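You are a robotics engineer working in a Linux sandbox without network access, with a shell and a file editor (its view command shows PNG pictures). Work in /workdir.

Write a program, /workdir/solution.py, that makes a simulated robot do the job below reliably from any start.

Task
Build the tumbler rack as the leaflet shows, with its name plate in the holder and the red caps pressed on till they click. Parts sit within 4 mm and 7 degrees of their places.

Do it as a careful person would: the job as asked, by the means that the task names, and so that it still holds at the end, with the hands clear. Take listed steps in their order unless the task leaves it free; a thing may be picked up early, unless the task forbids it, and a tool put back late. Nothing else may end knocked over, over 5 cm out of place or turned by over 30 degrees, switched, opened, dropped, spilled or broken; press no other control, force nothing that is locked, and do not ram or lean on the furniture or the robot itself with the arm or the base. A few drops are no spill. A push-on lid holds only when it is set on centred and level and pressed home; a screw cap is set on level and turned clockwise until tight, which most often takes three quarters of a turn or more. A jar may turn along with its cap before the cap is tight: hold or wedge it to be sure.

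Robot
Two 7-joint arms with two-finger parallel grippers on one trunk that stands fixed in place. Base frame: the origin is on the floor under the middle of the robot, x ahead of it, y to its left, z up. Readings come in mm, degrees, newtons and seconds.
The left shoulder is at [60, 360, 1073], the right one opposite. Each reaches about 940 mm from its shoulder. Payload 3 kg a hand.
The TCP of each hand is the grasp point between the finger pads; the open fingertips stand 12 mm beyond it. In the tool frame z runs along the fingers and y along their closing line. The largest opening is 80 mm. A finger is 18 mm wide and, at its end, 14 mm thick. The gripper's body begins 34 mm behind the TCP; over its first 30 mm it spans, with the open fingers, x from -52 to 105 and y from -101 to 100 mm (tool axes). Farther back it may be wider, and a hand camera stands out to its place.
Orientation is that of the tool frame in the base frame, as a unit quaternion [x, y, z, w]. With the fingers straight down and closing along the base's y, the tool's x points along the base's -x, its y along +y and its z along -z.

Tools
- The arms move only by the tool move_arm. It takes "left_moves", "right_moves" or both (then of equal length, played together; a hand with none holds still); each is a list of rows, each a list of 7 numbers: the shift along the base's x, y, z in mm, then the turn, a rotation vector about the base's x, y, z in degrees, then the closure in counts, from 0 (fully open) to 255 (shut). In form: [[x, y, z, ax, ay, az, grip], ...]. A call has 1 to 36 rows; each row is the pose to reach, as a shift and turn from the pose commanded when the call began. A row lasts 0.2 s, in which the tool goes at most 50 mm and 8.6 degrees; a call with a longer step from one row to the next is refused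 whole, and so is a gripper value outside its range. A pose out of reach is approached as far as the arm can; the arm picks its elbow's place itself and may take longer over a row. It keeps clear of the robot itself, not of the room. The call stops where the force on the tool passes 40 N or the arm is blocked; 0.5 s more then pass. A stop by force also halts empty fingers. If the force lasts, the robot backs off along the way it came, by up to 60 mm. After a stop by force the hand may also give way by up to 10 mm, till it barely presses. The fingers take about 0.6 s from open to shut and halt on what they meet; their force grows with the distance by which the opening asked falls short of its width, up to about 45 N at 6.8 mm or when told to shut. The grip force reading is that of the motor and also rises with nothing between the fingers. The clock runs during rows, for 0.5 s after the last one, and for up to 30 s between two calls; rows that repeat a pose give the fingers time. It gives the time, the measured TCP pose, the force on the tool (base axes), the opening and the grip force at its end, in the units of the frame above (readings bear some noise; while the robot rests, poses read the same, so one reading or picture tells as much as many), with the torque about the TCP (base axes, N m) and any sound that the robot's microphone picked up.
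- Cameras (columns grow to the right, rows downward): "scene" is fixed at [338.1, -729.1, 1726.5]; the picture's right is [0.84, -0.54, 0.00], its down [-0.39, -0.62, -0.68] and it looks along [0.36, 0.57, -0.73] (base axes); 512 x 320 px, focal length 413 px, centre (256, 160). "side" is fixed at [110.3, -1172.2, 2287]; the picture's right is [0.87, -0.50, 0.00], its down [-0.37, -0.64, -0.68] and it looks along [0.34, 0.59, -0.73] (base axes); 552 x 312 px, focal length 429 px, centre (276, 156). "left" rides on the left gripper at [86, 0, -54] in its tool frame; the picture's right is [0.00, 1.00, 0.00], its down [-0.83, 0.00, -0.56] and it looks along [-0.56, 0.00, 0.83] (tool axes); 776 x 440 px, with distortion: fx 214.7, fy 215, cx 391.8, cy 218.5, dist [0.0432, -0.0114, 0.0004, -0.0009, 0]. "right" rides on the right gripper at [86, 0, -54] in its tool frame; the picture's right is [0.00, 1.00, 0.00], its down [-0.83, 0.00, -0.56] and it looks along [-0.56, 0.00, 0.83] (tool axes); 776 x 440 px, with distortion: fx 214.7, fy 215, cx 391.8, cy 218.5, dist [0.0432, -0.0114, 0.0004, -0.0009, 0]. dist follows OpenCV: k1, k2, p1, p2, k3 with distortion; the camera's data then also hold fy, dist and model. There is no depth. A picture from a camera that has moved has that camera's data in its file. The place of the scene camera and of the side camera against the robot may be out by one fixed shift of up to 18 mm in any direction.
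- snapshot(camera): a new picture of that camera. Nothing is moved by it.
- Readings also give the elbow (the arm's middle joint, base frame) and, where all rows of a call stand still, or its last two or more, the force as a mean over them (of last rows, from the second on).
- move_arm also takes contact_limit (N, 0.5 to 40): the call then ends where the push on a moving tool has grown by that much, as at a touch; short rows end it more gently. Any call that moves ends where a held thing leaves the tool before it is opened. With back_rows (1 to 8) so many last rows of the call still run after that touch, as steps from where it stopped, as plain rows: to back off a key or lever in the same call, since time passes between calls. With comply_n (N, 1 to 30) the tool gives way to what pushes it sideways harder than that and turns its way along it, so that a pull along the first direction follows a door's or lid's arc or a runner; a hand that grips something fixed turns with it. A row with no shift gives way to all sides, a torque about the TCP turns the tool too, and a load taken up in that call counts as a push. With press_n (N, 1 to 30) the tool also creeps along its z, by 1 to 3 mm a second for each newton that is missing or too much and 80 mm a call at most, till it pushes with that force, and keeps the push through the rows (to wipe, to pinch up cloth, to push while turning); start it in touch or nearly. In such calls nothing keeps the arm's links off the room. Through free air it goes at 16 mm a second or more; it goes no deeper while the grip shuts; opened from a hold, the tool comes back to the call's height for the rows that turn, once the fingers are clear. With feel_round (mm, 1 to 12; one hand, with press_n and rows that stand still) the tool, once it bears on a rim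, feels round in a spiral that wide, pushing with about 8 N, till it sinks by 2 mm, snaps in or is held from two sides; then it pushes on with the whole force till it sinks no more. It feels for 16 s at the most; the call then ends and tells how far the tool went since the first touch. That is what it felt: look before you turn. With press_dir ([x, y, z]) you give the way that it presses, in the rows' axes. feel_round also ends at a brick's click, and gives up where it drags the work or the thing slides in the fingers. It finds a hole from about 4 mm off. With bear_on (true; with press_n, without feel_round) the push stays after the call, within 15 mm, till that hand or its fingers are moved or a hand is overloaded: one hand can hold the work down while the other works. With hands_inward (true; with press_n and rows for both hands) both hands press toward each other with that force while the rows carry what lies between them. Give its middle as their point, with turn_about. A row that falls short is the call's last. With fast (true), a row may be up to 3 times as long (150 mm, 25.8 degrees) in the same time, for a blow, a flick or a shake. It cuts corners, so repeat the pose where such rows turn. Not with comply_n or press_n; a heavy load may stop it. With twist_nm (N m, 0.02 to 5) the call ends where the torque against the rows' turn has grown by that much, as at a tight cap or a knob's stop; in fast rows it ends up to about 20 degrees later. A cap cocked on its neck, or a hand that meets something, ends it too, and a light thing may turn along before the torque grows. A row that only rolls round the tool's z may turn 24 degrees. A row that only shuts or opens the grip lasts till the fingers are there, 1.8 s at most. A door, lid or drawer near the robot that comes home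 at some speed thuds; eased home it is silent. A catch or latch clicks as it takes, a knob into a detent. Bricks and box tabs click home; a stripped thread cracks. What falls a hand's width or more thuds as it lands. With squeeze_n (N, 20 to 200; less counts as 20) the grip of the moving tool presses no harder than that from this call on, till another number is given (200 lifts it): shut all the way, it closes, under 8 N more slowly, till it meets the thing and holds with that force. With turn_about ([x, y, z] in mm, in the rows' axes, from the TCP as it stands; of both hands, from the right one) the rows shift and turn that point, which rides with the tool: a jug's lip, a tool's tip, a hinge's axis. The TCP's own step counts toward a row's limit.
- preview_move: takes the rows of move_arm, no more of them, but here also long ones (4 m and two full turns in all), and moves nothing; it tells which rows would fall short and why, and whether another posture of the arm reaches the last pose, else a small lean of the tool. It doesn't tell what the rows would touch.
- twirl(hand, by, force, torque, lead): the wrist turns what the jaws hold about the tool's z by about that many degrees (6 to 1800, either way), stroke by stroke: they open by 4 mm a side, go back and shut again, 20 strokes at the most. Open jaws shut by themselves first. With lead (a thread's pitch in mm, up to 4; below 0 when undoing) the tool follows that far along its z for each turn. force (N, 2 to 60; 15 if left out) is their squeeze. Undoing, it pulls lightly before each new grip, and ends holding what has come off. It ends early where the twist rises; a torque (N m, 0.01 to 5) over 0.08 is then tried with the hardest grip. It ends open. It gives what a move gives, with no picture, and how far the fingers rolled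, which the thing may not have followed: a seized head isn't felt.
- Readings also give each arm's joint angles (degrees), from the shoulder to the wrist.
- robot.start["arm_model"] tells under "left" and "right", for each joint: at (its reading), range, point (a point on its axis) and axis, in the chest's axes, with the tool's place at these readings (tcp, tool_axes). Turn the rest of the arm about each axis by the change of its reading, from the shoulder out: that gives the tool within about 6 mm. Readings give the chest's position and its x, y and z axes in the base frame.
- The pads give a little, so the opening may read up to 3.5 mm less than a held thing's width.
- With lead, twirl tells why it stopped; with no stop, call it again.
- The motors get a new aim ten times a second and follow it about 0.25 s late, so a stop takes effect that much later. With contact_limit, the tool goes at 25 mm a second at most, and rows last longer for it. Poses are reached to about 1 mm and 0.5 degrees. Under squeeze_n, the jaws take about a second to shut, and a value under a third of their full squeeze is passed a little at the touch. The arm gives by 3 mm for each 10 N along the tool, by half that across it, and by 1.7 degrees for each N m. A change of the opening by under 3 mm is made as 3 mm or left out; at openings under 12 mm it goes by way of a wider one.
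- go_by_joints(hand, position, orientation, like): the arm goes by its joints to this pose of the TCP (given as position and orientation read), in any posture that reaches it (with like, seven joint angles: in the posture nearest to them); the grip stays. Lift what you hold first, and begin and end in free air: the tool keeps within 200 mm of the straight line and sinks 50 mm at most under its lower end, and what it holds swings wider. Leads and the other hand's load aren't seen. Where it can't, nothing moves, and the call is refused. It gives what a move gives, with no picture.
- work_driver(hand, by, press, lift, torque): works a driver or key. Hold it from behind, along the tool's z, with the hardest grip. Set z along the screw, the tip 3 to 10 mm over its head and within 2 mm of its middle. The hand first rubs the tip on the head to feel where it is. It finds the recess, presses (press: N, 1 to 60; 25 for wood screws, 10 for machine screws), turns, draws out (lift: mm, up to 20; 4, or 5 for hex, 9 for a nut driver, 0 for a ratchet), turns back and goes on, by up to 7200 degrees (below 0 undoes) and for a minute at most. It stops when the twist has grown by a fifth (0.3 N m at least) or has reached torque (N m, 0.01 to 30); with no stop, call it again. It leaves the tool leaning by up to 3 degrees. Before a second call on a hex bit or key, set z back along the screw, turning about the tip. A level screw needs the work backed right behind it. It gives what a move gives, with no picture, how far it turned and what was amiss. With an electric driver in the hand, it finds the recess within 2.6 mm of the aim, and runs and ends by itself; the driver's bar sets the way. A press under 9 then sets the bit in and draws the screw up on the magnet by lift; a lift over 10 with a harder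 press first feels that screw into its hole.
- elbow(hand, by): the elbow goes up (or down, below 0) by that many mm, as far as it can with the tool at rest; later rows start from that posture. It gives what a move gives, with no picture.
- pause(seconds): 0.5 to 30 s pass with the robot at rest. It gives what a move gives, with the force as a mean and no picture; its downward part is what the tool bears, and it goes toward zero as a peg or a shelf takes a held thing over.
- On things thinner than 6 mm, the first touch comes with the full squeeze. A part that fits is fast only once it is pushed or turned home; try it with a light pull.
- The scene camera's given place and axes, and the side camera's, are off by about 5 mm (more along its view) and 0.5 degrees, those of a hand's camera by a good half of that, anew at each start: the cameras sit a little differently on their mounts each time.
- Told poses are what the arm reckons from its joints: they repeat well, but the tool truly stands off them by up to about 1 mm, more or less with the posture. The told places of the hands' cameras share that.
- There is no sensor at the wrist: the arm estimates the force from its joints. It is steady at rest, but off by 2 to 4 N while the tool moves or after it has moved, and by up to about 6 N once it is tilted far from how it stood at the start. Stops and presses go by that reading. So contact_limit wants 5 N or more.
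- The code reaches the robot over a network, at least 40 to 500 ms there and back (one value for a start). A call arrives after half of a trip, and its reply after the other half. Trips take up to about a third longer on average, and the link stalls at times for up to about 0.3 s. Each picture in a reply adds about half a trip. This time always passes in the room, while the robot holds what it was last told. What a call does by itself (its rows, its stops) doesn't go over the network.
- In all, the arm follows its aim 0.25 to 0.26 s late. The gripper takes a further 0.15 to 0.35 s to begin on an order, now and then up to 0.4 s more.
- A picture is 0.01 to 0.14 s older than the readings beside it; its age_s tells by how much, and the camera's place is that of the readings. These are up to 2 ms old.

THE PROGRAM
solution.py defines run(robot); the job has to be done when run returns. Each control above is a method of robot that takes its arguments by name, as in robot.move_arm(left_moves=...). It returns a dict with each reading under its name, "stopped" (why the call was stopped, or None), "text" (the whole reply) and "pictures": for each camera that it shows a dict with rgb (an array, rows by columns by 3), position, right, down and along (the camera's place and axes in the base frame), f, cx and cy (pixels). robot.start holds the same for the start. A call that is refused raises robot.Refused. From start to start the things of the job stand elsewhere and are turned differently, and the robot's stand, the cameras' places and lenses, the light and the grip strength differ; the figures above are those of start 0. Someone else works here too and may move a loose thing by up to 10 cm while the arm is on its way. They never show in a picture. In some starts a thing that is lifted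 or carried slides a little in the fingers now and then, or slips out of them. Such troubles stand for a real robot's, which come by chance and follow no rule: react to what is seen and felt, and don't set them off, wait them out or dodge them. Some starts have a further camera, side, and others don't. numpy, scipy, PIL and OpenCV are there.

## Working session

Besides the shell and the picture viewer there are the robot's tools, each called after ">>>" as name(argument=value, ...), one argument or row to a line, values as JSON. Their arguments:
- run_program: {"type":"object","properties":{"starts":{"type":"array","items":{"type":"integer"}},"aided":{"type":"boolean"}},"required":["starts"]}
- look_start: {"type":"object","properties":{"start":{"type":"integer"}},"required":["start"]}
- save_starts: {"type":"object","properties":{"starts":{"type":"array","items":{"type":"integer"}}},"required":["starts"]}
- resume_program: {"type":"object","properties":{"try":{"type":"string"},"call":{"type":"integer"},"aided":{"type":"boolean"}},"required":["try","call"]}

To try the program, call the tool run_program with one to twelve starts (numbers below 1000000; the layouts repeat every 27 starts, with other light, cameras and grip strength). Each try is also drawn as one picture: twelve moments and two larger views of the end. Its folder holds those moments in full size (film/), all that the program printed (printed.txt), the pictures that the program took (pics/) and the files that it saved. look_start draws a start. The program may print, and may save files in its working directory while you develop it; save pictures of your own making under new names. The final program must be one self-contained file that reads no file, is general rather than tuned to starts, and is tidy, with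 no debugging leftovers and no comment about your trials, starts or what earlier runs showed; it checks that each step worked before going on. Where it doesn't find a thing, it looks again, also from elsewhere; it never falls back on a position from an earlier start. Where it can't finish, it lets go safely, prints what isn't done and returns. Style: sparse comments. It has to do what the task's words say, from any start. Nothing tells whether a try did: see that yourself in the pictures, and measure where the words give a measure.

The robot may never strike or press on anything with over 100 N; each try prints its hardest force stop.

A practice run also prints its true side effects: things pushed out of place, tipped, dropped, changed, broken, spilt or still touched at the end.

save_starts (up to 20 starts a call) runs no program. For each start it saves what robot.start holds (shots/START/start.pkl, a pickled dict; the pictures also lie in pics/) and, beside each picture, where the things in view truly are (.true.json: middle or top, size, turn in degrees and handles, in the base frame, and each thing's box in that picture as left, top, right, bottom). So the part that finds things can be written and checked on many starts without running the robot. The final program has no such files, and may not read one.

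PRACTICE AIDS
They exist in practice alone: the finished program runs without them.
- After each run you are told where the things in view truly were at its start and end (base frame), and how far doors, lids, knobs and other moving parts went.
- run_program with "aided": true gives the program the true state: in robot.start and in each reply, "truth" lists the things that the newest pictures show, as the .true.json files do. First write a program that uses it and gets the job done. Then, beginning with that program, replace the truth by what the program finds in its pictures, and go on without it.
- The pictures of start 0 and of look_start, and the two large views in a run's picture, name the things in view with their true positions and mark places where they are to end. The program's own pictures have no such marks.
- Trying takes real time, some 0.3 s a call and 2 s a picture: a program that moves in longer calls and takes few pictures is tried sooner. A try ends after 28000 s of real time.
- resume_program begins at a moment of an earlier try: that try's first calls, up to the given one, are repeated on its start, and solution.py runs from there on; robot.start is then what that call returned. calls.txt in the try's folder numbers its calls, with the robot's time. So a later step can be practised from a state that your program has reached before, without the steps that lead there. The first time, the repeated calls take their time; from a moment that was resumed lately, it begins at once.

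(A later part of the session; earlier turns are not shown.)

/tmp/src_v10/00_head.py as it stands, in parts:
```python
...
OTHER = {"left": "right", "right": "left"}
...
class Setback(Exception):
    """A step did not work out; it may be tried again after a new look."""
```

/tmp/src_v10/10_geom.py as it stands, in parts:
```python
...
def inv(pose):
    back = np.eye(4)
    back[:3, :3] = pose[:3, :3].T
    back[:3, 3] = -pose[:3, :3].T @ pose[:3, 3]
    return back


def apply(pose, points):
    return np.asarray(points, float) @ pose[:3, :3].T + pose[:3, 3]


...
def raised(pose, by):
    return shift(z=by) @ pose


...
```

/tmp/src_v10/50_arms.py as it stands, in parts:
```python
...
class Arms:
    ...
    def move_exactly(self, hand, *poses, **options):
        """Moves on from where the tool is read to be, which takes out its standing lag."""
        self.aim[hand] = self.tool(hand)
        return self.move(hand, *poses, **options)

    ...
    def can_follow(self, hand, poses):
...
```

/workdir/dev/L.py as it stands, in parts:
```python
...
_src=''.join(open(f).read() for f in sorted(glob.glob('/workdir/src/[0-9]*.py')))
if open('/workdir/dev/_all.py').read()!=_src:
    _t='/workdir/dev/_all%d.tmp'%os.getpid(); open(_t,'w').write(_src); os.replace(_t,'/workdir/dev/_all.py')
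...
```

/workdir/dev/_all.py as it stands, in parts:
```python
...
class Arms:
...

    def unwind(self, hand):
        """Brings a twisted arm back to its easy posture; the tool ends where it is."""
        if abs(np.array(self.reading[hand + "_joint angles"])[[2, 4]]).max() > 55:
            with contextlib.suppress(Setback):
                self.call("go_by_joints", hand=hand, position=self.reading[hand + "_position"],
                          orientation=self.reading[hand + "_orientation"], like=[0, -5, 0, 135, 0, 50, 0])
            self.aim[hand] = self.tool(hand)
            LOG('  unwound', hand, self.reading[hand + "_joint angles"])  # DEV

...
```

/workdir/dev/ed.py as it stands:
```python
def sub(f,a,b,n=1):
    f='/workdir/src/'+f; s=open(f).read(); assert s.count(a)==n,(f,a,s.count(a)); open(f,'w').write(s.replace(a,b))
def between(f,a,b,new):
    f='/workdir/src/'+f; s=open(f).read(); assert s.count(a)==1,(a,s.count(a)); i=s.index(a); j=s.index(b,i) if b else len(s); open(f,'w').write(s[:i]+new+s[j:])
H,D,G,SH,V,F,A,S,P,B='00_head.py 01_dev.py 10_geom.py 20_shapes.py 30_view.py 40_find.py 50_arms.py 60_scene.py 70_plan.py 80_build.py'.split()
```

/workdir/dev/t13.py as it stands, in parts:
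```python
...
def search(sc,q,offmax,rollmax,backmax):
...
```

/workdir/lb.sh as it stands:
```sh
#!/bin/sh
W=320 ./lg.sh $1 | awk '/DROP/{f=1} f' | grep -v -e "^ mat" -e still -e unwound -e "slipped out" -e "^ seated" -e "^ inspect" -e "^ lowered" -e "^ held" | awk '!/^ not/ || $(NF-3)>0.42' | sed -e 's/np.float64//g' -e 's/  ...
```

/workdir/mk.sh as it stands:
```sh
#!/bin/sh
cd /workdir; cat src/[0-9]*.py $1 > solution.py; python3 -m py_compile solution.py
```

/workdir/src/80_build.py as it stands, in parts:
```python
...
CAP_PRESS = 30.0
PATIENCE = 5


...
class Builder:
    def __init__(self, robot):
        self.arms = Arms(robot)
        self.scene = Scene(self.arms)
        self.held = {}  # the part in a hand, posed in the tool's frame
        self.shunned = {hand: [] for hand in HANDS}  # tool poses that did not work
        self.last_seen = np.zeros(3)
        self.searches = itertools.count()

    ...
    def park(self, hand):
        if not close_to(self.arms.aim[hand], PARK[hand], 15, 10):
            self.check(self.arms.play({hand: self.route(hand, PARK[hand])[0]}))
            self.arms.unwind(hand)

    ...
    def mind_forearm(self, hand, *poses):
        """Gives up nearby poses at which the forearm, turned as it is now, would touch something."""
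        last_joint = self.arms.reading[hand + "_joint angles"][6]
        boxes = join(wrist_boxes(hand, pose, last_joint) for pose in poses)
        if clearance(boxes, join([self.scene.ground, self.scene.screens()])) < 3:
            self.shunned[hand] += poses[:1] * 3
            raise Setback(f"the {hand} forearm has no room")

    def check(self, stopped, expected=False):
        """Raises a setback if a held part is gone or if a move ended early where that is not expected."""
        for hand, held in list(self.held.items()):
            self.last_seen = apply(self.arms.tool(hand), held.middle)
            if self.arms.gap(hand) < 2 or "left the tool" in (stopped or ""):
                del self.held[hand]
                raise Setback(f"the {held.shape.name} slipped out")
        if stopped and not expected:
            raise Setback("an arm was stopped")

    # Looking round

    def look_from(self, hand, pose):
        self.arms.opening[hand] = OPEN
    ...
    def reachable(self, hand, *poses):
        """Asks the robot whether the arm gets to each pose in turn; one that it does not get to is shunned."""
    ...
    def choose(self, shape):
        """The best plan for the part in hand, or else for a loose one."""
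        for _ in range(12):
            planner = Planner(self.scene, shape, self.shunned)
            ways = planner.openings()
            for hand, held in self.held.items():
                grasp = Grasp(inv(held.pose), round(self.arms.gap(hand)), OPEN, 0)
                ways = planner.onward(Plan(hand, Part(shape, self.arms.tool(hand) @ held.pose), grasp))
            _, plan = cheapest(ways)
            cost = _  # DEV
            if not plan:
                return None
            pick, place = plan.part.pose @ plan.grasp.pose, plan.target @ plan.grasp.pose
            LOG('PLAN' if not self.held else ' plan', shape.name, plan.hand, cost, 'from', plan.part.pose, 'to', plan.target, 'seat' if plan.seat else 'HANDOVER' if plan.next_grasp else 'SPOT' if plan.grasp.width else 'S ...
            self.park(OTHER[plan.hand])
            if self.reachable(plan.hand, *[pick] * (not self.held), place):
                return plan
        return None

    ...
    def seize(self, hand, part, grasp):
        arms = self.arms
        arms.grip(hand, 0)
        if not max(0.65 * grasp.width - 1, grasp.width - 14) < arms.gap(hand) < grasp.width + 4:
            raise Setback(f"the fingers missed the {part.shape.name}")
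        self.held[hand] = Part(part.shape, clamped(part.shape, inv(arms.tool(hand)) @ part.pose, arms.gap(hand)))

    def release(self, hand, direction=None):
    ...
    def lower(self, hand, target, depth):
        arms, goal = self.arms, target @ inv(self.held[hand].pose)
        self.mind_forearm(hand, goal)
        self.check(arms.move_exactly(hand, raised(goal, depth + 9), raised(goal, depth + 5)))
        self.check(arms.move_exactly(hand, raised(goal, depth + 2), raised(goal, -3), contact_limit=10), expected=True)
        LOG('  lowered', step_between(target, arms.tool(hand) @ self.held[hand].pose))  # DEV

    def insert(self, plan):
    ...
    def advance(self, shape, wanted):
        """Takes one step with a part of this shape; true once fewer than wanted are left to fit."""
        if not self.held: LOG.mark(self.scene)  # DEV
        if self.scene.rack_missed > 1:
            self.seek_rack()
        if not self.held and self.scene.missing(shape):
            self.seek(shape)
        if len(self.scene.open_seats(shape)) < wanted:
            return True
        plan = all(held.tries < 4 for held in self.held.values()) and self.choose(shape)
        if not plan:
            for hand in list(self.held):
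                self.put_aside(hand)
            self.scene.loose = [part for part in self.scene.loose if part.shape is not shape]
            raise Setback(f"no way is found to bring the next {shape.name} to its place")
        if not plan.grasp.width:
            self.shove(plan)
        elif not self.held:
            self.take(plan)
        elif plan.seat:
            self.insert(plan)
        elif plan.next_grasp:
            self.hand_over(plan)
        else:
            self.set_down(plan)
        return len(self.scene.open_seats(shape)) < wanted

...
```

```bash
cd /workdir; sed -n 200,426p runs/036_start702/log.txt | grep -e "^      #.* l " -e PLAN -e preview -e unwound | sed -e 's/  */ /g' -e 's/np.float64//g' -e 's/err.*gap/gap/' | cut -c1-420 | awk 'NR%1==0' | tail -75 | cut -c1-330
```

```text
 #154 t246 l 2 [773.1 450. 851.5] [ 0. 0. -3.] gap 15.50 q [-145 -68 117 80 62 70 -38] 
 #155 t248 l 2 [773.1 449.9 819.1] [ 0. 0. -3.] gap 15.50 q [-146 -71 119 79 64 68 -38] {'contact_limit': 8} 
 #156 t249 l 1 [773.2 450.1 819. ] [ 0. 0. -3.] gap 5.50 q [-146 -71 119 79 64 68 -39] 
 #157 t250 l 3 [773.3 450.2 847. ] [ 0. 0. -3.] gap 5.50 q [-145 -68 117 80 62 70 -38] 
 #158 t253 l 11 [773.3 450.1 915. ] [ 0. 0. -38.] gap 5.50 q [-146 -60 118 80 54 72 -70] 
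 #160 t259 l 26 [ 690.6 -112.4 934.8] [-0. 0. 2.] gap 5.50 q [-118 -71 117 48 58 84 22] 
 #161 t260 l 1 [ 690.6 -112.4 924.8] [-0. 0. 2.] gap 5.50 q [-117 -72 117 49 58 83 22] {'contact_limit': 9} 
 #166 t267 l 2 [ 690.5 -113.3 919.5] [ 0. -0. 2.] gap 5.50 q [-118 -72 118 48 58 83 23] 
 #167 t271 l 3 [ 690.5 -113.3 831.5] [ 0. -0. 2.] gap 5.50 q [-118 -79 120 48 61 76 22] {'contact_limit': 10} 
 #168 t273 l 1 [ 690.4 -113.6 835. ] [0. 0. 2.] gap 18.90 q [-118 -79 120 49 61 76 22] 
 #169 t274 l 4 [ 690.4 -114. 899.9] [0. 0. 2.] gap 18.90 q [-118 -74 118 49 59 81 22] 
PLAN rack wall left 203.69 from [788.6 418.3 748.6] yaw -3.5 tilt 0.1 to [698.1 122.8 764. ] yaw 2.4 tilt 0.0 seat grasp [ 0. 0. 69.] ((6.0), 16) [-0. 0. 0. -4.] [ 0. -0. 0. 2.] 74.43 125.65
 #174 t284 l 15 [788.6 418.6 872.6] [-0. 0. -4.] gap 15.50 q [-144 -68 115 77 62 72 -35] 
 #176 t285 l 2 [790.4 417.6 850.3] [-0. -0. -4.] gap 15.50 q [-144 -70 116 76 63 71 -35] 
 #177 t287 l 2 [790.4 417.5 818. ] [-0. -0. -4.] gap 15.50 q [-145 -73 118 75 65 69 -35] {'contact_limit': 8} 
 #178 t288 l 1 [790.5 417.4 817.9] [-0. -0. -4.] gap 5.50 q [-145 -73 118 75 65 69 -35] 
 #179 t289 l 3 [790.5 417.4 845.9] [-0. -0. -4.] gap 5.50 q [-145 -71 116 76 64 71 -35] 
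 #180 t292 l 11 [790.6 417.3 913.8] [ -0. -0. -39.] gap 5.50 q [-145 -64 116 75 57 75 -68] 
 #182 t296 l 15 [698.3 122.8 934.8] [ 0. -0. 2.] gap 5.50 q [-108 -61 108 91 60 74 -8] 
 #183 t297 l 1 [698.3 122.8 924.8] [ 0. -0. 2.] gap 5.50 q [-108 -61 108 91 60 73 -8] {'contact_limit': 9} 
 #188 t304 l 2 [699.6 123.7 918.8] [-0. -0. 2.] gap 5.50 q [-108 -61 109 92 61 72 -9] 
 #189 t308 l 3 [699.6 123.7 830.8] [-0. -0. 2.] gap 5.50 q [-111 -67 115 91 66 66 -10] {'contact_limit': 10} 
 #190 t310 l 1 [700. 122.9 833.8] [-0. -0. 3.] gap 18.90 q [-111 -67 115 91 66 66 -10] 
 #191 t311 l 4 [699.9 123.3 898.7] [-0. -0. 3.] gap 18.90 q [-110 -63 111 91 62 71 -8] 
PLAN rack wall left 201.23 from [786.8 387.4 748.6] yaw -3.5 tilt 0.1 to [585.1 0.6 764. ] yaw -87.6 tilt 0.0 seat grasp [ 0. 0. 69.] ((6.0), 16) [-0. 0. 0. -4.] [ -0. -0. 0. -88.] 78.17 169.99
 #196 t319 l 9 [786.8 387.6 872.6] [-0. 0. -4.] gap 15.50 q [-141 -68 115 78 62 72 -33] 
 #198 t320 l 2 [788. 386.9 850.3] [-0. 0. -3.] gap 15.50 q [-141 -70 116 77 63 71 -33] 
 #199 t322 l 2 [788. 386.8 818.2] [-0. 0. -3.] gap 15.50 q [-142 -72 118 77 65 68 -33] {'contact_limit': 8} 
 #200 t323 l 1 [788. 387. 818.3] [-0. -0. -4.] gap 5.50 q [-142 -72 118 77 65 68 -33] 
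 #201 t324 l 3 [787.8 386.9 846.2] [-0. -0. -4.] gap 5.50 q [-141 -70 116 78 64 70 -33] 
 #202 t327 l 10 [787.7 386.9 914.4] [ -0. -0. -39.] gap 5.50 q [-141 -63 116 77 57 74 -66] 
 #204 t332 l 19 [585.1 1.3 935. ] [ -0. -0. -88.] gap 5.50 q [-90 -47 113 104 49 63 -82] 
 #205 t333 l 1 [585.1 1.3 925. ] [ -0. -0. -88.] gap 5.50 q [-91 -48 114 104 50 62 -83] {'contact_limit': 9} 
 preview 2 right hand would fall short: row 2 (row 2: the arm would meet the other arm; short by 138.0 mm and 9.0 degrees; no clear posture reaches the last pose from here; it does with the tool turned by [13.0, 0.0, 8.0] degrees about the base axes)
 preview 2 right hand would fall short: row 2 (row 2: the arm would meet the other arm; short by 123.0 mm and 8.0 degrees; no clear posture reaches the last pose from here; it does with the tool turned by [13.0, 0.0, 8.0] degrees about the base axes)
 #212 t340 l 2 [585.3 1.2 919. ] [ -0. -0. -88.] gap 5.50 q [-91 -48 115 104 50 62 -83] 
 #213 t345 l 3 [585.3 1.2 831. ] [ -0. -0. -88.] gap 5.50 q [-96 -55 122 103 57 57 -86] {'contact_limit': 10} 
 #214 t347 l 1 [585.9 1.4 834.1] [ -0. 1. -87.] gap 18.90 q [-96 -55 122 103 57 56 -86] 
 #215 t348 l 4 [586.5 1.5 899.1] [ -0. 0. -87.] gap 18.90 q [-93 -50 117 104 52 61 -84] 
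PLAN lower divider left 204.40 from [781. 294.8 748.5] yaw -3.6 tilt 0.1 to [742.2 7.5 764. ] yaw -87.7 tilt 0.0 seat grasp [ 0. 0. 68.] ((5.0), 16) [-0. 0. 0. -4.] [ -0. -0. 0. -88.] 80.90 38.56
 #220 t359 l 16 [781.1 294.9 871.5] [-0. 0. -4.] gap 15.50 q [-133 -68 114 79 62 72 -26] 
 #222 t360 l 2 [778.2 294.5 849.6] [ 1. 0. -4.] gap 15.50 q [-132 -70 115 79 63 71 -26] 
 #223 t362 l 2 [778.2 294.5 816.4] [ 1. 0. -4.] gap 15.50 q [-133 -72 117 78 64 69 -26] {'contact_limit': 8} 
 #224 t364 l 1 [778.1 294.4 816.5] [ 1. 0. -4.] gap 4.40 q [-133 -72 117 78 64 69 -26] 
 #225 t365 l 3 [778. 294.3 844.7] [ 1. 0. -4.] gap 4.40 q [-132 -70 115 79 63 70 -26] 
 #226 t368 l 11 [777.8 294.2 912.7] [ 1. -0. -39.] gap 4.40 q [-132 -63 115 80 56 73 -59] 
 #228 t371 l 14 [742.2 7.7 933.7] [ -0. -0. -88.] gap 4.40 q [-122 -64 122 61 52 77 -79] 
 #229 t372 l 1 [742.2 7.7 923.7] [ -0. -0. -88.] gap 4.40 q [-123 -65 122 61 52 77 -80] {'contact_limit': 9} 
 preview 2 right hand would fall short: row 2 (row 2: the arm would meet the other arm; short by 23.0 mm and 2.0 degrees; no clear posture reaches the last pose from here; it does with the tool turned by [13.0, 3.0, 7.0] degrees about the base axes)
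 #235 t377 l 2 [742.3 12.1 917.3] [ 1. 0. -88.] gap 4.40 q [-123 -66 123 61 52 77 -80] 
 #236 t382 l 3 [742.3 12.1 830.3] [ 1. 0. -88.] gap 4.40 q [-134 -62 150 64 30 62 -73] {'contact_limit': 10} 
 #237 t384 l 1 [742.4 11.8 832.9] [ 0. 0. -88.] gap 17.80 q [-134 -62 150 64 30 62 -73] 
 #238 t386 l 4 [742.8 11.8 897.9] [ 0. 0. -88.] gap 17.80 q [-130 -59 141 64 35 69 -75] 
PLAN lower divider left 201.32 from [783.1 325.8 748.4] yaw -3.6 tilt 0.2 to [663.8 4.2 764. ] yaw -87.7 tilt 0.0 seat grasp [ 0. 0. 68.] ((5.0), 16) [ 0. 0. -0. -4.] [ -0. -0. 0. -88.] 81.29 105.56
 #243 t393 l 14 [783.1 325.5 871.4] [ 0. 0. -4.] gap 17.80 q [-141 -60 127 80 49 65 -24] 
 #245 t394 l 2 [784.6 325. 849.2] [ 1. 0. -4.] gap 17.80 q [-141 -62 128 79 50 64 -24] 
 #246 t396 l 2 [784.6 325.1 816.9] [ 1. 0. -4.] gap 17.80 q [-142 -65 129 78 52 61 -24] {'contact_limit': 8} 
 #247 t397 l 1 [784.6 325. 816.9] [ 1. 0. -4.] gap 4.40 q [-142 -65 129 78 51 62 -24] 
 #248 t398 l 3 [784.6 324.9 844.9] [ 1. 0. -4.] gap 4.40 q [-141 -63 127 79 50 64 -24] 
 #249 t401 l 10 [784.6 324.8 912.8] [ 1. -1. -39.] gap 4.40 q [-141 -54 129 80 42 66 -56] 
 #251 t405 l 16 [663.8 4.2 933.1] [ 0. 0. -88.] gap 4.40 q [-115 -44 135 88 34 62 -75] 
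 #252 t406 l 1 [663.8 4.2 923.1] [ 0. 0. -88.] gap 4.40 q [-116 -44 137 88 33 61 -75] {'contact_limit': 9} 
 #257 t411 l 2 [663.6 3.7 917.2] [ 0. -0. -88.] gap 4.40 q [-116 -45 137 88 33 61 -75] 
 #258 t415 l 3 [663.6 3.7 830.2] [ 0. -0. -88.] gap 4.40 q [-120 -49 144 89 34 54 -75] {'contact_limit': 10} left hand out of reach, approached as far as the arm can: row 3 (row 3: the arm would meet the other arm; short by 21.0 mm and 0.0 degrees)
 #259 t416 l 4 [663.8 3.6 924.2] [ 0. -0. -87.] gap 4.40 q [-118 -43 139 88 31 60 -74] 
 #262 t420 l 1 [663.5 3.7 932.4] [ -0. 0. -88.] gap 4.40 q [-118 -43 139 88 31 61 -74] 
 #263 t421 l 1 [663.5 3.7 922.4] [ -0. 0. -88.] gap 4.40 q [-118 -44 139 88 31 60 -74] {'contact_limit': 9} 
 #268 t426 l 2 [663.4 4. 917.2] [ 0. -0. -88.] gap 4.40 q [-118 -43 141 88 30 59 -74] 
 #269 t430 l 3 [663.4 4. 830.2] [ 0. -0. -88.] gap 4.40 q [-120 -49 143 89 34 54 -76] {'contact_limit': 10} left hand out of reach, approached as far as the arm can: row 3 (row 3: the arm would meet the other arm; short by 20.0 mm and 0.0 degrees)
 #270 t431 l 4 [663.4 3.7 924.2] [ 0. -0. -88.] gap 4.40 q [-118 -43 140 88 30 60 -74] 
 #273 t435 l 1 [663.4 4. 932.4] [ -0. 0. -88.] gap 4.40 q [-118 -42 140 88 30 61 -74] 
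 #274 t436 l 1 [663.4 4. 922.4] [ -0. 0. -88.] gap 4.40 q [-118 -43 140 88 31 60 -74] {'contact_limit': 9} 
 #279 t441 l 2 [663.8 3.8 917.4] [ 0. -0. -88.] gap 4.40 q [-118 -44 140 88 31 59 -74] 
 #280 t445 l 3 [663.8 3.8 830.4] [ 0. -0. -88.] gap 4.40 q [-123 -49 147 89 31 52 -74] {'contact_limit': 10} left hand out of reach, approached as far as the arm can: row 3 (row 3: the arm would meet the other arm; short by 10.0 mm and 0.0 degrees)
 #281 t447 l 5 [664. 3.7 924.4] [ 0. -0. -88.] gap 4.40 q [-118 -44 139 88 30 61 -74] 
```

```bash
cd /workdir; sed -n 1,200p runs/036_start702/log.txt | grep -e "^      #.* l " -e PLAN -e preview -e unwound | sed -e 's/  */ /g' -e 's/np.float64//g' -e 's/err.*gap/gap/' | cut -c1-200 | head -40; grep -c "out of reach" runs/03[56]*/log.txt
```

```text
 #1 t4 l 15 [620. 180. 985.] [ -0. -0. -20.] gap 79.90 q [-14 14 33 116 -10 52 4] 
 #4 t7 l 11 [750. 240. 985.] [ -0. 0. -95.] gap 79.90 q [-18 37 36 86 -23 65 -72] 
 #7 t10 l 11 [770. 440. 985.] [ -0. -0. -20.] gap 79.90 q [-23 36 22 82 -14 64 -19] 
 #10 t12 l 5 [800. 280. 985.] [ 0. -0. 10.] gap 79.90 q [ -6 42 17 71 -12 69 22] 
 #13 t44 l 8 [739. 38.7 886.1] [ 0. -0. 1.] gap 68.10 q [ 11 50 20 72 -18 60 35] 
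 #15 t46 l 4 [739.1 38.6 786. ] [ 0. -0. 1.] gap 68.10 q [ 13 60 18 70 -19 53 35] 
 #16 t48 l 1 [739.1 38.6 772. ] [ 0. -0. 1.] gap 68.10 q [ 13 61 17 69 -19 52 35] {'contact_limit': 6} stopped in row 1 (left hand): the force on the tool changed by as much as was asked; the commande
 #18 t52 l 14 [652.7 -1.4 775.8] [ 0. -0. 0.] gap 68.10 q [ 16 51 18 89 -20 43 43] {'press_n': 10, 'press_dir': [0, 0, -1]} 
 #19 t53 l 3 [655. -1.8 892.4] [ 0. -0. 0.] gap 68.10 q [ 14 39 21 92 -16 52 41] 
 #21 t55 l 3 [667. 5. 886.] [ 0. -0. 2.] gap 68.10 q [ 14 41 20 89 -16 53 42] 
 #23 t56 l 4 [667. 4.8 786. ] [ 0. -0. 2.] gap 68.10 q [ 17 51 17 87 -18 45 43] 
 #24 t58 l 1 [667. 4.8 772. ] [ 0. -0. 2.] gap 68.10 q [ 17 52 16 87 -19 44 43] {'contact_limit': 6} stopped in row 1 (left hand): the force on the tool changed by as much as was asked; the commanded 
 #26 t59 l 3 [652.7 -1.3 775.8] [ 0. -0. 0.] gap 68.10 q [ 17 51 16 90 -19 42 42] {'press_n': 10, 'press_dir': [0, 0, -1]} 
 #27 t61 l 3 [655. -0.9 892.6] [-0. -0. 0.] gap 68.10 q [ 15 39 19 92 -16 51 40] 
PLAN name plate right 202.63 from [ 685.3 -284.6 748.5] yaw 90.1 tilt 0.1 to [562.3 -0.5 746. ] yaw 92.3 tilt 0.0 seat grasp [ 0. 0. 42.] (5, 21) [ 0. -0. 0. 90.] [ 0. 0. -0. 92.] 172.45 183.89
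 #29 t65 l 15 [ 540. 430. 1010.] [ 0. -0. 0.] gap 68.10 q [-16 -6 7 135 1 51 -9] 
 #42 t85 l 24 [696.3 134.2 890.7] [ -21. 21. -135.] gap 79.90 q [ -10 48 31 81 3 71 -121] 
PLAN corner post right 207.05 from [ 811.5 -306.4 748.4] yaw 106.2 tilt 0.2 to [815.8 128.5 746. ] yaw 92.3 tilt 0.0 seat grasp [ 0. 3.8 83.2] (28, 44) [ 14. -48. 0. 16.] [ 2. -50. 0. 2.] 156.79 6.92
 #50 t100 l 26 [ 540. 430. 1010.] [ 0. -0. 0.] gap 79.90 q [-17 -6 9 136 1 51 -10] 
PLAN corner post right 202.11 from [ 865.3 -191.3 749.7] yaw -90.1 tilt 0.1 to [ 826.5 -107.2 746. ] yaw -87.7 tilt 0.0 seat grasp [ 0. 0. 82.] (28, 50) [ -0. -20. 0. -0.] [ 1. -20. 0. 2.] 44.29 58.46
PLAN corner post right 207.53 from [ 939.5 -352.3 740. ] yaw 38.1 tilt 0.1 to [581.5 118.9 746. ] yaw 92.2 tilt 0.0 seat grasp [ 0. 0. 82.] (39.6, 61.6) [ -4. -30. 0. -7.] [ 22. -20. 0. 47.] 9.49 179.
PLAN corner post right 215.99 from [ 874.7 -423.7 742.3] yaw 91.0 tilt 23.2 to [ 589.5 -116.7 746. ] yaw -87.8 tilt 0.0 seat grasp [ 7.6 3.6 41.1] (37.2, 47.2) [-23. -20. 0. 112.] [ 44. 23. -0. -63.] 
 #118 t191 l 15 [318.6 -44.7 879. ] [ -8. -29. -15.] gap 79.90 q [-43 -26 109 153 -2 0 58] 
runs/035_start223/log.txt:0
runs/035_start251/log.txt:0
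runs/035_start449/log.txt:0
runs/035_start477/log.txt:0
runs/035_start508/log.txt:0
runs/035_start537/log.txt:0
runs/035_start565/log.txt:0
runs/035_start593/log.txt:0
runs/035_start595/log.txt:0
runs/035_start626/log.txt:0
runs/035_start654/log.txt:0
runs/035_start685/log.txt:0
runs/036_start1022/log.txt:0
runs/036_start702/log.txt:4
runs/036_start731/log.txt:0
runs/036_start760/log.txt:0
runs/036_start789/log.txt:0
runs/036_start818/log.txt:0
runs/036_start847/log.txt:0
runs/036_start876/log.txt:0
runs/036_start905/log.txt:0
runs/036_start934/log.txt:0
runs/036_start963/log.txt:0
runs/036_start992/log.txt:0
```

```bash
cd /workdir; cat > /tmp/e.py <<'E'
import sys; sys.path.insert(0,'/workdir/dev')
from ed import *
sub(A,'''    def unwind(self, hand):
        """Brings a twisted arm back to its easy posture; the tool ends where it is."""
        if abs(np.array(self.reading[hand + "_joint angles"])[[2, 4]]).max() > 55:
''','''    def twisted(self, hand):
        return abs(np.array(self.reading[hand + "_joint angles"])[[2, 4]]).max() > 55

    def unwind(self, hand):
        """Brings a twisted arm back to its easy posture; the tool ends where it is."""
        if self.twisted(hand):
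''')
sub(B,'''            self.park(OTHER[plan.hand])
            if self.reachable(''','''            self.park(OTHER[plan.hand])
            if not self.held and self.arms.twisted(plan.hand):
                self.park(plan.hand)
            if self.reachable(''')
sub(B,'''        self.mind_forearm(hand, goal)
        self.check(arms.move_exactly(hand, raised(goal, depth + 9)''','''        self.mind_forearm(hand, goal)
        if not arms.can_follow(hand, [goal]):
            self.park(OTHER[hand])
        self.check(arms.move_exactly(hand, raised(goal, depth + 9)''')
E
python3 /tmp/e.py; ./mk.sh; grep -n -B8 -A22 "SETBACK the right arm fell" runs/036_start789/log.txt | grep -v "view #" | sed -e 's/  */ /g' -e 's/np.float64//g' | cut -c1-420
```

```text
160- register right 0.84 0.62 634 [ 0.1 0.3 -0.3 -0.1 0.1 0.1]
161- register again right 0.84 0.62 634 [-0. -0. -0.3 -0.1 0.1 0. ]
162- register again left 0.87 0.62 719 [-0.4 -0. 0.1 0.1 -0. 0. ]
163- still 0.33 slid 0.50
164- held 0.50 [56.4 39.1] 225 [13.2 -0.2 21.4 1.1 17.8 1.2] [0.6 0.3 0.4 0.3 0.5 0.7] [ 0. 0. -0. -0.1 -0. 0. ]
165- plan corner post right 0.97 from [ 826.7 -120.6 759.9] yaw -176.2 tilt 18.0 to [823. -94.9 746. ] yaw 95.1 tilt 0.0 seat grasp [ -0.5 6.3 105.5] (7, 80.0) [10. 1. -0. 95.] [ 4. -28. 0. 6.] 7.67 85.97
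166- #98 t201 l 15 [ 540. 430. 1010.] [ 0. -0. 0.] err [ 0.4 0. 0.5 0. -0.3 -0.3] F [-0.6 -1.5 -1.1] M gap 80.10 q [ 2 -6 -10 136 -2 50 -8] 
167- #100 t206 r 16 [816.8 -96. 891.5] [ 4. -28. 6.] err [ 0. -0.6 -5. -0.3 0. 0.2] F [-1.3 -1.1 -1.9] M gap 7.30 q [ 48 55 -35 82 40 26 -8] 
168:SETBACK the right arm fell short 
169- #101 t207 r 2 [816.8 -96.6 921.5] [ 4. -28. 7.] err [ 0.4 0.2 0.9 -0. 0. 0. ] F [-1. -0.3 -3.5] M gap 7.30 q [ 49 52 -37 83 38 29 -6] 
171- still 0.37 slid 0.52
172- held 0.52 [52.4] 87 [ 0.4 1.8 6.5 -0.5 -1.8 0.7] [1.3 0.3 0.5 0.3 1.6 0.8] [-0.1 0.3 0. ]
173- plan corner post right 0.54 from [827.3 -92.8 810.9] yaw 94.9 tilt 1.8 to [823. -94.9 746. ] yaw 95.1 tilt 0.0 seat grasp [ -1.6 7.1 111.7] (7, 80.0) [ 4. -28. 0. 7.] [ 3. -26. 0. 7.] 90.22 83.60
174- #104 t211 r 3 [816.1 -97.2 897.7] [ 3. -26. 7.] err [-0.1 0.2 0.4 0.3 -0.1 -0.2] F [-0.5 -0.2 -3.4] M gap 7.30 q [ 49 54 -37 82 40 30 -7] 
175- #105 t212 r 1 [816.1 -97.2 887.7] [ 3. -26. 7.] err [-0.1 -0. 0.2 0.3 -0.1 -0.2] F [-1.3 -0.5 -2.9] M [-0.12, -0.13, 0.12] gap 7.30 q [ 48 55 -36 82 40 29 -7] {'contact_limit': 9} 
176- #107 t216 l 12 [728.1 69.9 879.7] [-26. -15. -60.] err [ 0. -0.5 0.2 0.2 0.2 0. ] F [-1.7 -0.9 0.6] M gap 80.10 q [ 9 38 15 101 28 21 -65] 
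179- register right 0.82 0.62 258 [-0.6 0.2 0.7 0.1 0.1 -0.1]
180- register again right 0.83 0.62 258 [-0. 0.1 0.6 0.1 0.1 0. ]
181- register again left 0.87 0.62 777 [ 0.6 0. 0.4 0.1 -0.1 0. ]
182- still 0.47 slid 0.51
183- held 0.51 [52.9 48.9] 242 [ 4.1 -0.1 2.2 -0.2 1.9 -0.8] [0.6 0.3 0.3 0.2 0.5 0.7] [ 0. -0. 0. -0. 0.3 -0. ]
184- #110 t220 r 2 [816.2 -97.2 884.5] [ 3. -28. 6.] err [ 0.5 0.1 0.4 -0.2 0.1 0.3] F [-1.5 -1. -4. ] M gap 7.30 q [ 48 56 -36 82 41 27 -7] 
185- #111 t221 r 2 [816.2 -97.2 858.5] [ 3. -28. 6.] err [ 0.5 0. 20.5 -0.1 -0.1 -0.2] F [-3.1 0.3 -2.2] M [-0.18, -0.52, -0.1] gap 7.30 q [ 48 56 -36 82 41 26 -6] {'contact_limit': 10} stopped in row 2 (right hand): the force on the tool changed by as much as was asked; the commanded pose now lies on the row's line, as far along as the tool got
186- lowered [ 0.7 -0.2 17.5 -0.1 -0.1 -0.2]
187- #112 t223 r 1 [816.7 -97.2 891.5] [ 3. -28. 6.] err [-1.2 0.3 -0.6 -0. 0.1 0. ] F [-1. 0.9 -3.5] M gap 7.30 q [ 49 55 -36 83 40 27 -6] 
188- plan corner post right 2.03 from [821.6 -94.8 775.6] yaw 94.8 tilt 0.1 to [822.3 -95. 746. ] yaw -175.0 tilt 0.0 seat grasp [ -1.6 6.5 115.3] (7, 80.0) [ 3. -28. 0. 6.] [28. 3. -0. 96.] 90.54 15.24
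189- #113 t226 l 14 [ 540. 430. 1010.] [ 0. -0. 0.] err [-0.1 -0.4 0.5 0. 0.5 -0.1] F [ 0. -0.8 1.4] M gap 80.10 q [ 1 -6 -9 135 -1 51 -7] 
190- #115 t231 r 17 [ 824.4 -101.3 901.3] [28. 3. 96.] err [-0.4 -0.3 0.2 0.1 0.3 0.1] F [-0.2 -2.5 -3.4] M gap 7.30 q [ 15 62 -5 49 35 70 -96] 
```

```bash
cd /workdir; sed -n 125,160p runs/036_start789/log.txt | grep -v -e "view #" -e register| sed -e 's/  */ /g' -e 's/np.float64//g' | cut -c1-300; echo ......;  sed -n 190,260p runs/036_start789/log.txt | grep -v -e "view #" -e register -e "^      #" | sed -e 's/  */ /g' -e 's/np.float64//g' | cut -c1-250
```

```text
 confirm corner post 0.79 128 1.00 [-0.6 -0.9 0.5 0. 0.1 -0.4]
 #72 t153 r 1 [ 761.6 -296.3 877.2] [ 7. -7. 45.] err [-0.6 0.1 0.4 0.1 0. -0.2] F [-0.1 -0.8 -1.9] M gap 49.40 q [ 27 41 -27 95 34 44 -62] 
 #73 t156 r 2 [ 761.7 -296.3 830.2] [ 7. -7. 45.] err [ 0.9 0.1 -0.6 0.1 0. -0.2] F [-1.3 0.5 -3. ] M [-0.25, -0.11, 0.19] gap 49.40 q [ 25 45 -24 94 36 41 -64] {'contact_limit': 8} 
 #74 t158 r 1 [ 762. -296.3 830. ] [ 7. -7. 45.] err [ 0.5 0.1 -0.2 0.1 0. -0.1] F [-1.4 0.7 -2.8] M gap 27.80 q [ 25 45 -24 94 36 41 -64] 
 #75 t160 r 3 [ 762.1 -296.3 858. ] [ 7. -7. 45.] err [ 0.2 -0.3 1.1 0.1 0. -0.1] F [-2. 0.3 0.7] M gap 7.80 q [ 26 42 -25 95 35 43 -63] 
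 plan corner post right 1.00 from [ 761.7 -297.1 777.5] yaw 135.2 tilt 0.1 to [ 815. -113.3 746. ] yaw 91.8 tilt 0.0 seat grasp [ 0. -0.7 81.6] (8, 80.0) [ 7. -7. 0. 45.] [ 0. -10. 0. 2.] 127.91 43.49
 #77 t163 r 10 [ 815.6 -113.2 867.6] [ 0. -10. 2.] err [-0.3 -0.4 -0.3 -0.8 -0. 0.4] F [-2.7 -3.3 -1.8] M gap 7.80 q [ 41 60 -35 66 33 53 3] 
 #78 t165 r 1 [ 815.6 -113.2 857.6] [ 0. -10. 2.] err [-0. -0.5 1.3 -0.3 0.1 0.2] F [-1.6 -4.3 1.3] M [-0.45, -0.16, 0.16] gap 7.80 q [ 40 61 -35 66 33 52 3] {'contact_limit': 9} 
 still 0.19 slid 0.32
 held 0.32 [32.] 62 [ 1.6 -0.6 -1.7 0.8 20.8 -0.3] [1.5 0.3 1.5 0.4 2.8 0.8] [ 0. -0. 0.]
 plan corner post right 0.94 from [ 814.8 -114.1 777.3] yaw 91.9 tilt 0.3 to [820.5 -98. 746. ] yaw 94.4 tilt 0.0 seat grasp [ 0. -0.7 81.6] (8, 80.0) [ 0. -10. 0. 2.] [ 1. -10. 0. 4.] 45.02 33.72
 #81 t169 r 5 [821.1 -97.9 867.6] [ 1. -10. 4.] err [ 0.2 -1.2 0. -0.7 0. -0.1] F [-2. -5.5 -1. ] M gap 8.30 q [ 40 62 -34 62 32 55 3] 
 #82 t170 r 1 [821.1 -97.9 857.6] [ 1. -10. 4.] err [ 0.9 -1.7 2.4 -0.7 -0.1 -0. ] F [-1.3 -5.3 2.6] M [-0.74, -0.03, 0.18] gap 8.30 q [ 39 63 -34 61 32 54 3] {'contact_limit': 9} 
 #84 t174 l 12 [726.4 64.5 881.9] [-26. -15. -60.] err [ 0. -0.4 0.3 0.1 -0.1 0.1] F [-1. -1.3 -0.9] M gap 80.10 q [ 10 38 15 101 29 20 -65] 
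 still 0.29 slid 0.45
 held 0.45 [59.6 21.8] 232 [ 8.1 -1.3 24.4 0.3 6.8 0.2] [0.6 0.4 0.4 0.4 0.4 0.7] [-0.1 -0. -0.1 0.1 -0.1 0.1]
 #87 t178 r 2 [823.5 -95.4 850.5] [ 1. -10. 5.] err [ 0.5 1.8 9.4 0.2 -0.2 0.1] F [-3.4 -5.3 15.2] M gap 8.60 q [ 38 64 -33 60 32 54 2] 
 #88 t179 r 2 [823.5 -95.4 824.5] [ 1. -10. 5.] err [ 1.8 2.9 35.6 -0.2 -0.4 0. ] F [-1.7 -3.6 0.2] M [-0.43, -0.11, 0.15] gap 8.60 q [ 38 64 -32 60 32 54 3] {'contact_limit': 10} stopped in row 2 (right hand): the force on the tool changed by as much as was asked; the commanded pose now lies on the
 lowered [ 2.4 2.7 32.6 -0.2 -0.4 0. ]
 #89 t181 r 1 [825.3 -92.5 857.5] [ 1. -10. 5.] err [-0.1 -0.2 2.6 0.1 -0.1 0. ] F [-1.9 -2.7 3.4] M gap 8.60 q [ 38 64 -32 60 32 54 2] 
 plan corner post right 3.30 from [825.2 -92.7 778.5] yaw 95.1 tilt 0.5 to [822.8 -95.4 746. ] yaw -175.0 tilt 0.0 seat grasp [ 0. -0.7 81.6] (9, 80.0) [ 1. -11. 0. 5.] [10. 1. -0. 95.] 31.64 6.41
 #90 t184 l 14 [ 540. 430. 1010.] [ 0. -0. 0.] err [-0.4 -0.1 0.4 -0.1 -0.1 -0. ] F [-0.1 -0.8 0.4] M gap 80.10 q [ 2 -6 -10 136 -1 51 -7] 
 #92 t189 r 16 [822.7 -94.8 867.6] [10. 1. 95.] err [-0.3 -0.1 -3.9 -0.1 0.3 -0. ] F [-0.1 -0.6 -2.2] M gap 7.50 q [ 22 68 -11 42 22 70 -85] 
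 #93 t190 r 1 [822.7 -94.8 857.6] [10. 1. 95.] err [ 0.2 0.6 4.8 -0.1 0.1 -0.1] F [-0.7 -0.4 3.5] M [0.07, 0.05, 0.02] gap 7.50 q [ 22 68 -11 42 22 70 -85] {'contact_limit': 9} 
 #95 t194 l 13 [658.3 0.1 884.3] [-15. -26. -30.] err [-0.1 -0.4 -0.5 0.1 -0. 0.4] F [-1.2 -0.9 -0.7] M gap 80.10 q [ 32 32 -1 114 -2 3 4] 
......
 still 0.51 slid 0.61
 held 0.61 [61.9 58.7] 241 [ 0.6 0.2 -0.5 0.6 0.7 1.9] [0.5 0.4 0.3 0.3 0.4 0.7] [ 0. -0. 0.1 -0.2 0. -0.1]
 lowered [ 0.1 0.8 17.7 0.1 0. -0.2]
SETBACK no way is found to bring the next corner post to its place 
MARK 127 533 s real
 mat left 0.64 231 0.67 [-0.8 3.3 -0. 0. 0. 0.1]
 mat right 0.77 431 0.77 [-0.1 -0.1 0. 0. -0. -0. ]
 forget post cap [ 795.7 -224.1 748.2] yaw -0.0 tilt 0.1
 found corner post [ 718.7 -186.8 740.1] yaw 176.2 tilt 0.1 0.74 402 0.93 0 []
 not corner post [ 862.9 -424.2 813.9] yaw 150.3 tilt 47.1 0.48 88 0.77 0 []
 mat left 0.62 398 0.70 [-0.2 2.4 0. 0. 0. 0.2]
 mat right 0.80 762 0.80 [-0.2 -0.2 0. 0. 0. -0. ]
 found corner post [ 938.3 -360.6 739.3] yaw -174.9 tilt 0.4 0.70 522 0.89 0 []
 found corner post [ 945.7 -477.4 739.5] yaw -57.6 tilt 0.2 0.62 446 0.88 0 []
 found post cap [ 818.3 -201. 747.3] yaw -2.5 tilt 21.5 0.82 165 0.90 0 []
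PLAN corner post right 202.03 from [ 718.7 -186.8 740.1] yaw 176.2 tilt 0.1 to [822.4 -95.3 746. ] yaw -174.9 tilt 0.0 seat grasp [ 0. 0. 82.] (28, 50) [ -2. -30. 0. -4.] [ 3. -30. 0. 5.] 201.56 80.29
 confirm corner post 0.75 128 1.00 [-0.2 -0.4 -0.2 0.1 0.2 -0.2]
 plan corner post right 0.61 from [ 718.4 -187.7 767.9] yaw 175.7 tilt 0.2 to [822.4 -95.3 746. ] yaw -174.9 tilt 0.0 seat grasp [-0.2 -0. 82. ] (28, 80.0) [ -2. -29. 0. -4.] [ 3. -29. 0. 5.] 205.55 79.35
 still 0.74 slid 0.74
 held 0.74 [78. 68.1] 183 [-0.3 0.2 -0.3 -0.6 0.1 0.3] [0.4 0.3 0.3 0.2 0.4 0.6] [-0.1 -0. -0. 0.1 0. 0. ]
 lowered [ 0.4 0.3 -0.2 -0.2 -0.2 0. ]
 seated 0.73 free 0.74 [ 0.5 0.4 -0.4 0. 0.1 0.3]
 inspect corner post 0.73 120 1.00 [ 0.5 0.5 -0.2 0.1 0. 0.3]
```

```bash
cd /workdir; cat > /tmp/e.py <<'E'
import sys; sys.path.insert(0,'/workdir/dev')
from ed import *
between(B,'''    def check(self, stopped, expected=False):''','''        if stopped and not expected:''','''    def check(self, stopped, expected=False):
        """Raises a setback if a held part is gone or barely held, or if a move ended early where that is not expected."""
        for hand, held in list(self.held.items()):
            tool, gap = self.arms.tool(hand), self.arms.gap(hand)
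            self.last_seen = apply(tool, held.middle)
            if gap < 2 or "left the tool" in (stopped or ""):
                del self.held[hand]
                raise Setback(f"the {held.shape.name} slipped out")
            if gap < self.grip_gap[hand] - 3 and abs(gap - held.shape.size[0]) > 1.5:
                self.grip_gap[hand] = gap
                held.pose, held.tries = inv(tool) @ raised(tool @ held.pose, -28), TRIES
                raise Setback(f"the {held.shape.name} has half slipped out")
''')
sub(B,'''        self.shunned = {hand''','''        self.grip_gap = {}  # the fingers' gap when they took it
        self.shunned = {hand''')
sub(B,'''            raise Setback(f"the fingers missed the {part.shape.name}")
''','''            raise Setback(f"the fingers missed the {part.shape.name}")
        self.grip_gap[hand] = arms.gap(hand)
''')
sub(B,'''PATIENCE = 5
''','''TRIES = 4  # with one hold on a part
PATIENCE = 5  # with one kind of setback
''')
sub(B,'held.tries < 4','held.tries < TRIES')
E
cat dev/ed.py; python3 /tmp/e.py; ./mk.sh; grep -n -A16 "def check" src/80_build.py
cat > /tmp/g.py <<'E'
import glob,re
for f in sorted(glob.glob('/workdir/runs/0[23]*/log.txt')):
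    last={}; shape=''
    L=open(f).read().split('\n')
    holding=None
    for i,l in enumerate(L):
        if l.startswith('PLAN'): shape=l[5:30]; holding=None; w=re.search(r'grasp \[.*?\] \((?:np.float64\()?([\d.]+)',l); w=w and w[1]
        m=re.match(r' +#(\d+) t\d+ ([lr]) (\d+).* gap ([\d.]+)',l)
        if m:
            g=float(m[4]); h=m[2]
            p=last.get(h)
            if p and p[1] and 2<=g<p[0]-3: print(f.split('/')[3],shape,w,'#'+m[1],p[0],'->',g)
            held=(p and ((m[3]=='1' and g<p[0]-2 and g>2 and 'contact' not in l) or (p[1] and g<p[0]+3 and g>2)))
            last[h]=(g,held)
E
python3 /tmp/g.py
```

```text
def sub(f,a,b,n=1):
    f='/workdir/src/'+f; s=open(f).read(); assert s.count(a)==n,(f,a,s.count(a)); open(f,'w').write(s.replace(a,b))
def between(f,a,b,new):
    f='/workdir/src/'+f; s=open(f).read(); assert s.count(a)==1,(a,s.count(a)); i=s.index(a); j=s.index(b,i) if b else len(s); open(f,'w').write(s[:i]+new+s[j:])
H,D,G,SH,V,F,A,S,P,B='00_head.py 01_dev.py 10_geom.py 20_shapes.py 30_view.py 40_find.py 50_arms.py 60_scene.py 70_plan.py 80_build.py'.split()
63:    def check(self, stopped, expected=False):
64-        """Raises a setback if a held part is gone or barely held, or if a move ended early where that is not expected."""
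65-        for hand, held in list(self.held.items()):
66-            tool, gap = self.arms.tool(hand), self.arms.gap(hand)
67-            self.last_seen = apply(tool, held.middle)
68-            if gap < 2 or "left the tool" in (stopped or ""):
69-                del self.held[hand]
70-                raise Setback(f"the {held.shape.name} slipped out")
71-            if gap < self.grip_gap[hand] - 3 and abs(gap - held.shape.size[0]) > 1.5:
72-                self.grip_gap[hand] = gap
73-                held.pose, held.tries = inv(tool) @ raised(tool @ held.pose, -28), TRIES
74-                raise Setback(f"the {held.shape.name} has half slipped out")
75-        if stopped and not expected:
76-            raise Setback("an arm was stopped")
77-
78-    # Looking round
79-
023_start39 name plate right 38.06 fr 50 #67 48.6 -> 2.7
023_start39 name plate right 38.04 fr 50 #333 49.0 -> 12.9
023_start52 post cap right 2.57 from  34 #320 32.5 -> 22.7
025_start52 upper divider left 4.10 f 5.0 #119 80.0 -> 16.6
025_start52 upper divider left 4.10 f 5.0 #123 16.6 -> 4.8
026_start3 lower divider left 21.33  78.0 #148 77.1 -> 43.7
028_start18 lower divider left 220.04 78.0 #324 77.8 -> 67.8
029_start15 lower divider left 203.88 5.0 #299 80.0 -> 15.8
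029_start15 lower divider left 203.88 5.0 #303 15.8 -> 4.7
029_start15 post cap left 1.29 from [ 34 #453 80.0 -> 52.0
029_start15 post cap left 1.29 from [ 34 #457 52.0 -> 33.1
032_start0 upper divider left 203.74 5.0 #341 80.1 -> 16.0
032_start0 upper divider left 203.74 5.0 #345 16.0 -> 4.5
032_start0 upper divider left 201.11 5.0 #396 80.1 -> 16.2
032_start0 upper divider left 201.11 5.0 #400 16.2 -> 4.5
033_start10 upper divider left 201.08 5.0 #317 80.0 -> 16.0
033_start10 upper divider left 201.08 5.0 #321 16.0 -> 4.7
033_start16 lower divider left 201.21 5.0 #305 80.1 -> 16.0
033_start16 lower divider left 201.21 5.0 #309 16.0 -> 4.8
033_start16 post cap right 204.66 fro 34 #737 33.0 -> 4.4
033_start23 upper divider left 205.08 5.0 #419 80.0 -> 16.0
033_start23 upper divider left 205.08 5.0 #423 16.0 -> 4.6
035_start223 corner post right 202.53  28 #86 27.5 -> 21.8
036_start789 corner post right 201.68  28 #75 27.8 -> 7.8
```

```bash
cd /workdir; F='grep -v -e view -e register -e ^......# -e ^..mat -e ^..still -e unwound'; for r in 789 992; do grep -B26 -A7 "SETBACK no way is found to bring the next post cap" runs/036_start$r/log.txt | $F | sed -e 's/  */ /g' -e 's/np.float64//g' | cut -c1-260; echo ----; done
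```

```text
 held 0.79 [64.8 89.1] 48 [ 0.2 -0.3 -0.1 0. 0.3 0. ] [0.9 0.4 0.4 0.6 1.2 0.8] [-0. 0. -0.1 0. -0.1 0.1]
 lowered [ 0.4 -0.1 8.8 -0.4 -0. -0.3]
 plan post cap right 0.79 from [ 586.3 -117. 864.7] yaw 49.7 tilt 0.4 to [ 586.7 -116.3 844. ] yaw 140.0 tilt 0.0 seat grasp [-0.6 0.9 15. ] (32, 80.0) [ 2. -27. 0. 4.] [27. 2. -0. 95.] 304.59 250.49
 held 0.66 [50.5 76.6] 47 [ 0.9 0.1 -1.2 -0.4 -1.8 0.2] [0.9 0.4 0.3 0.7 1.2 0.8] [ 0. -0. 0.1 0. -0. -0.1]
 lowered [ 0.1 -0.1 8.5 -0.6 0.2 0.2]
SETBACK no way is found to bring the next post cap to its place 
MARK 505 2049 s real
----
 lowered [ 0.3 1.6 0.6 -0. -0.2 -0.1]
 pressed [ 2. 3.1 -0.7 0.3 -0.4 -0.2] True
MARK 378 1388 s real
PLAN post cap right 200.00 from [ 927.7 -330.8 746.9] yaw -46.3 tilt 22.7 to [ 910.4 -320.8 746.9] yaw -46.3 tilt 22.7 SHOVE grasp [-7.2 -9.3 33.3] (0, 0) [ -0. -31. 0. 120.] [ -0. -31. 0. 120.] 12.91 29.37
 confirm post cap 0.94 35 1.00 [ 0.2 1.3 -0.4 0.4 -0. -1. ]
MARK 386 1413 s real
 found post cap [ 935.7 -329. 744.7] yaw 5.7 tilt 14.3 0.88 108 0.87 0 []
SETBACK no way is found to bring the next post cap to its place 
MARK 392 1436 s real
----
```

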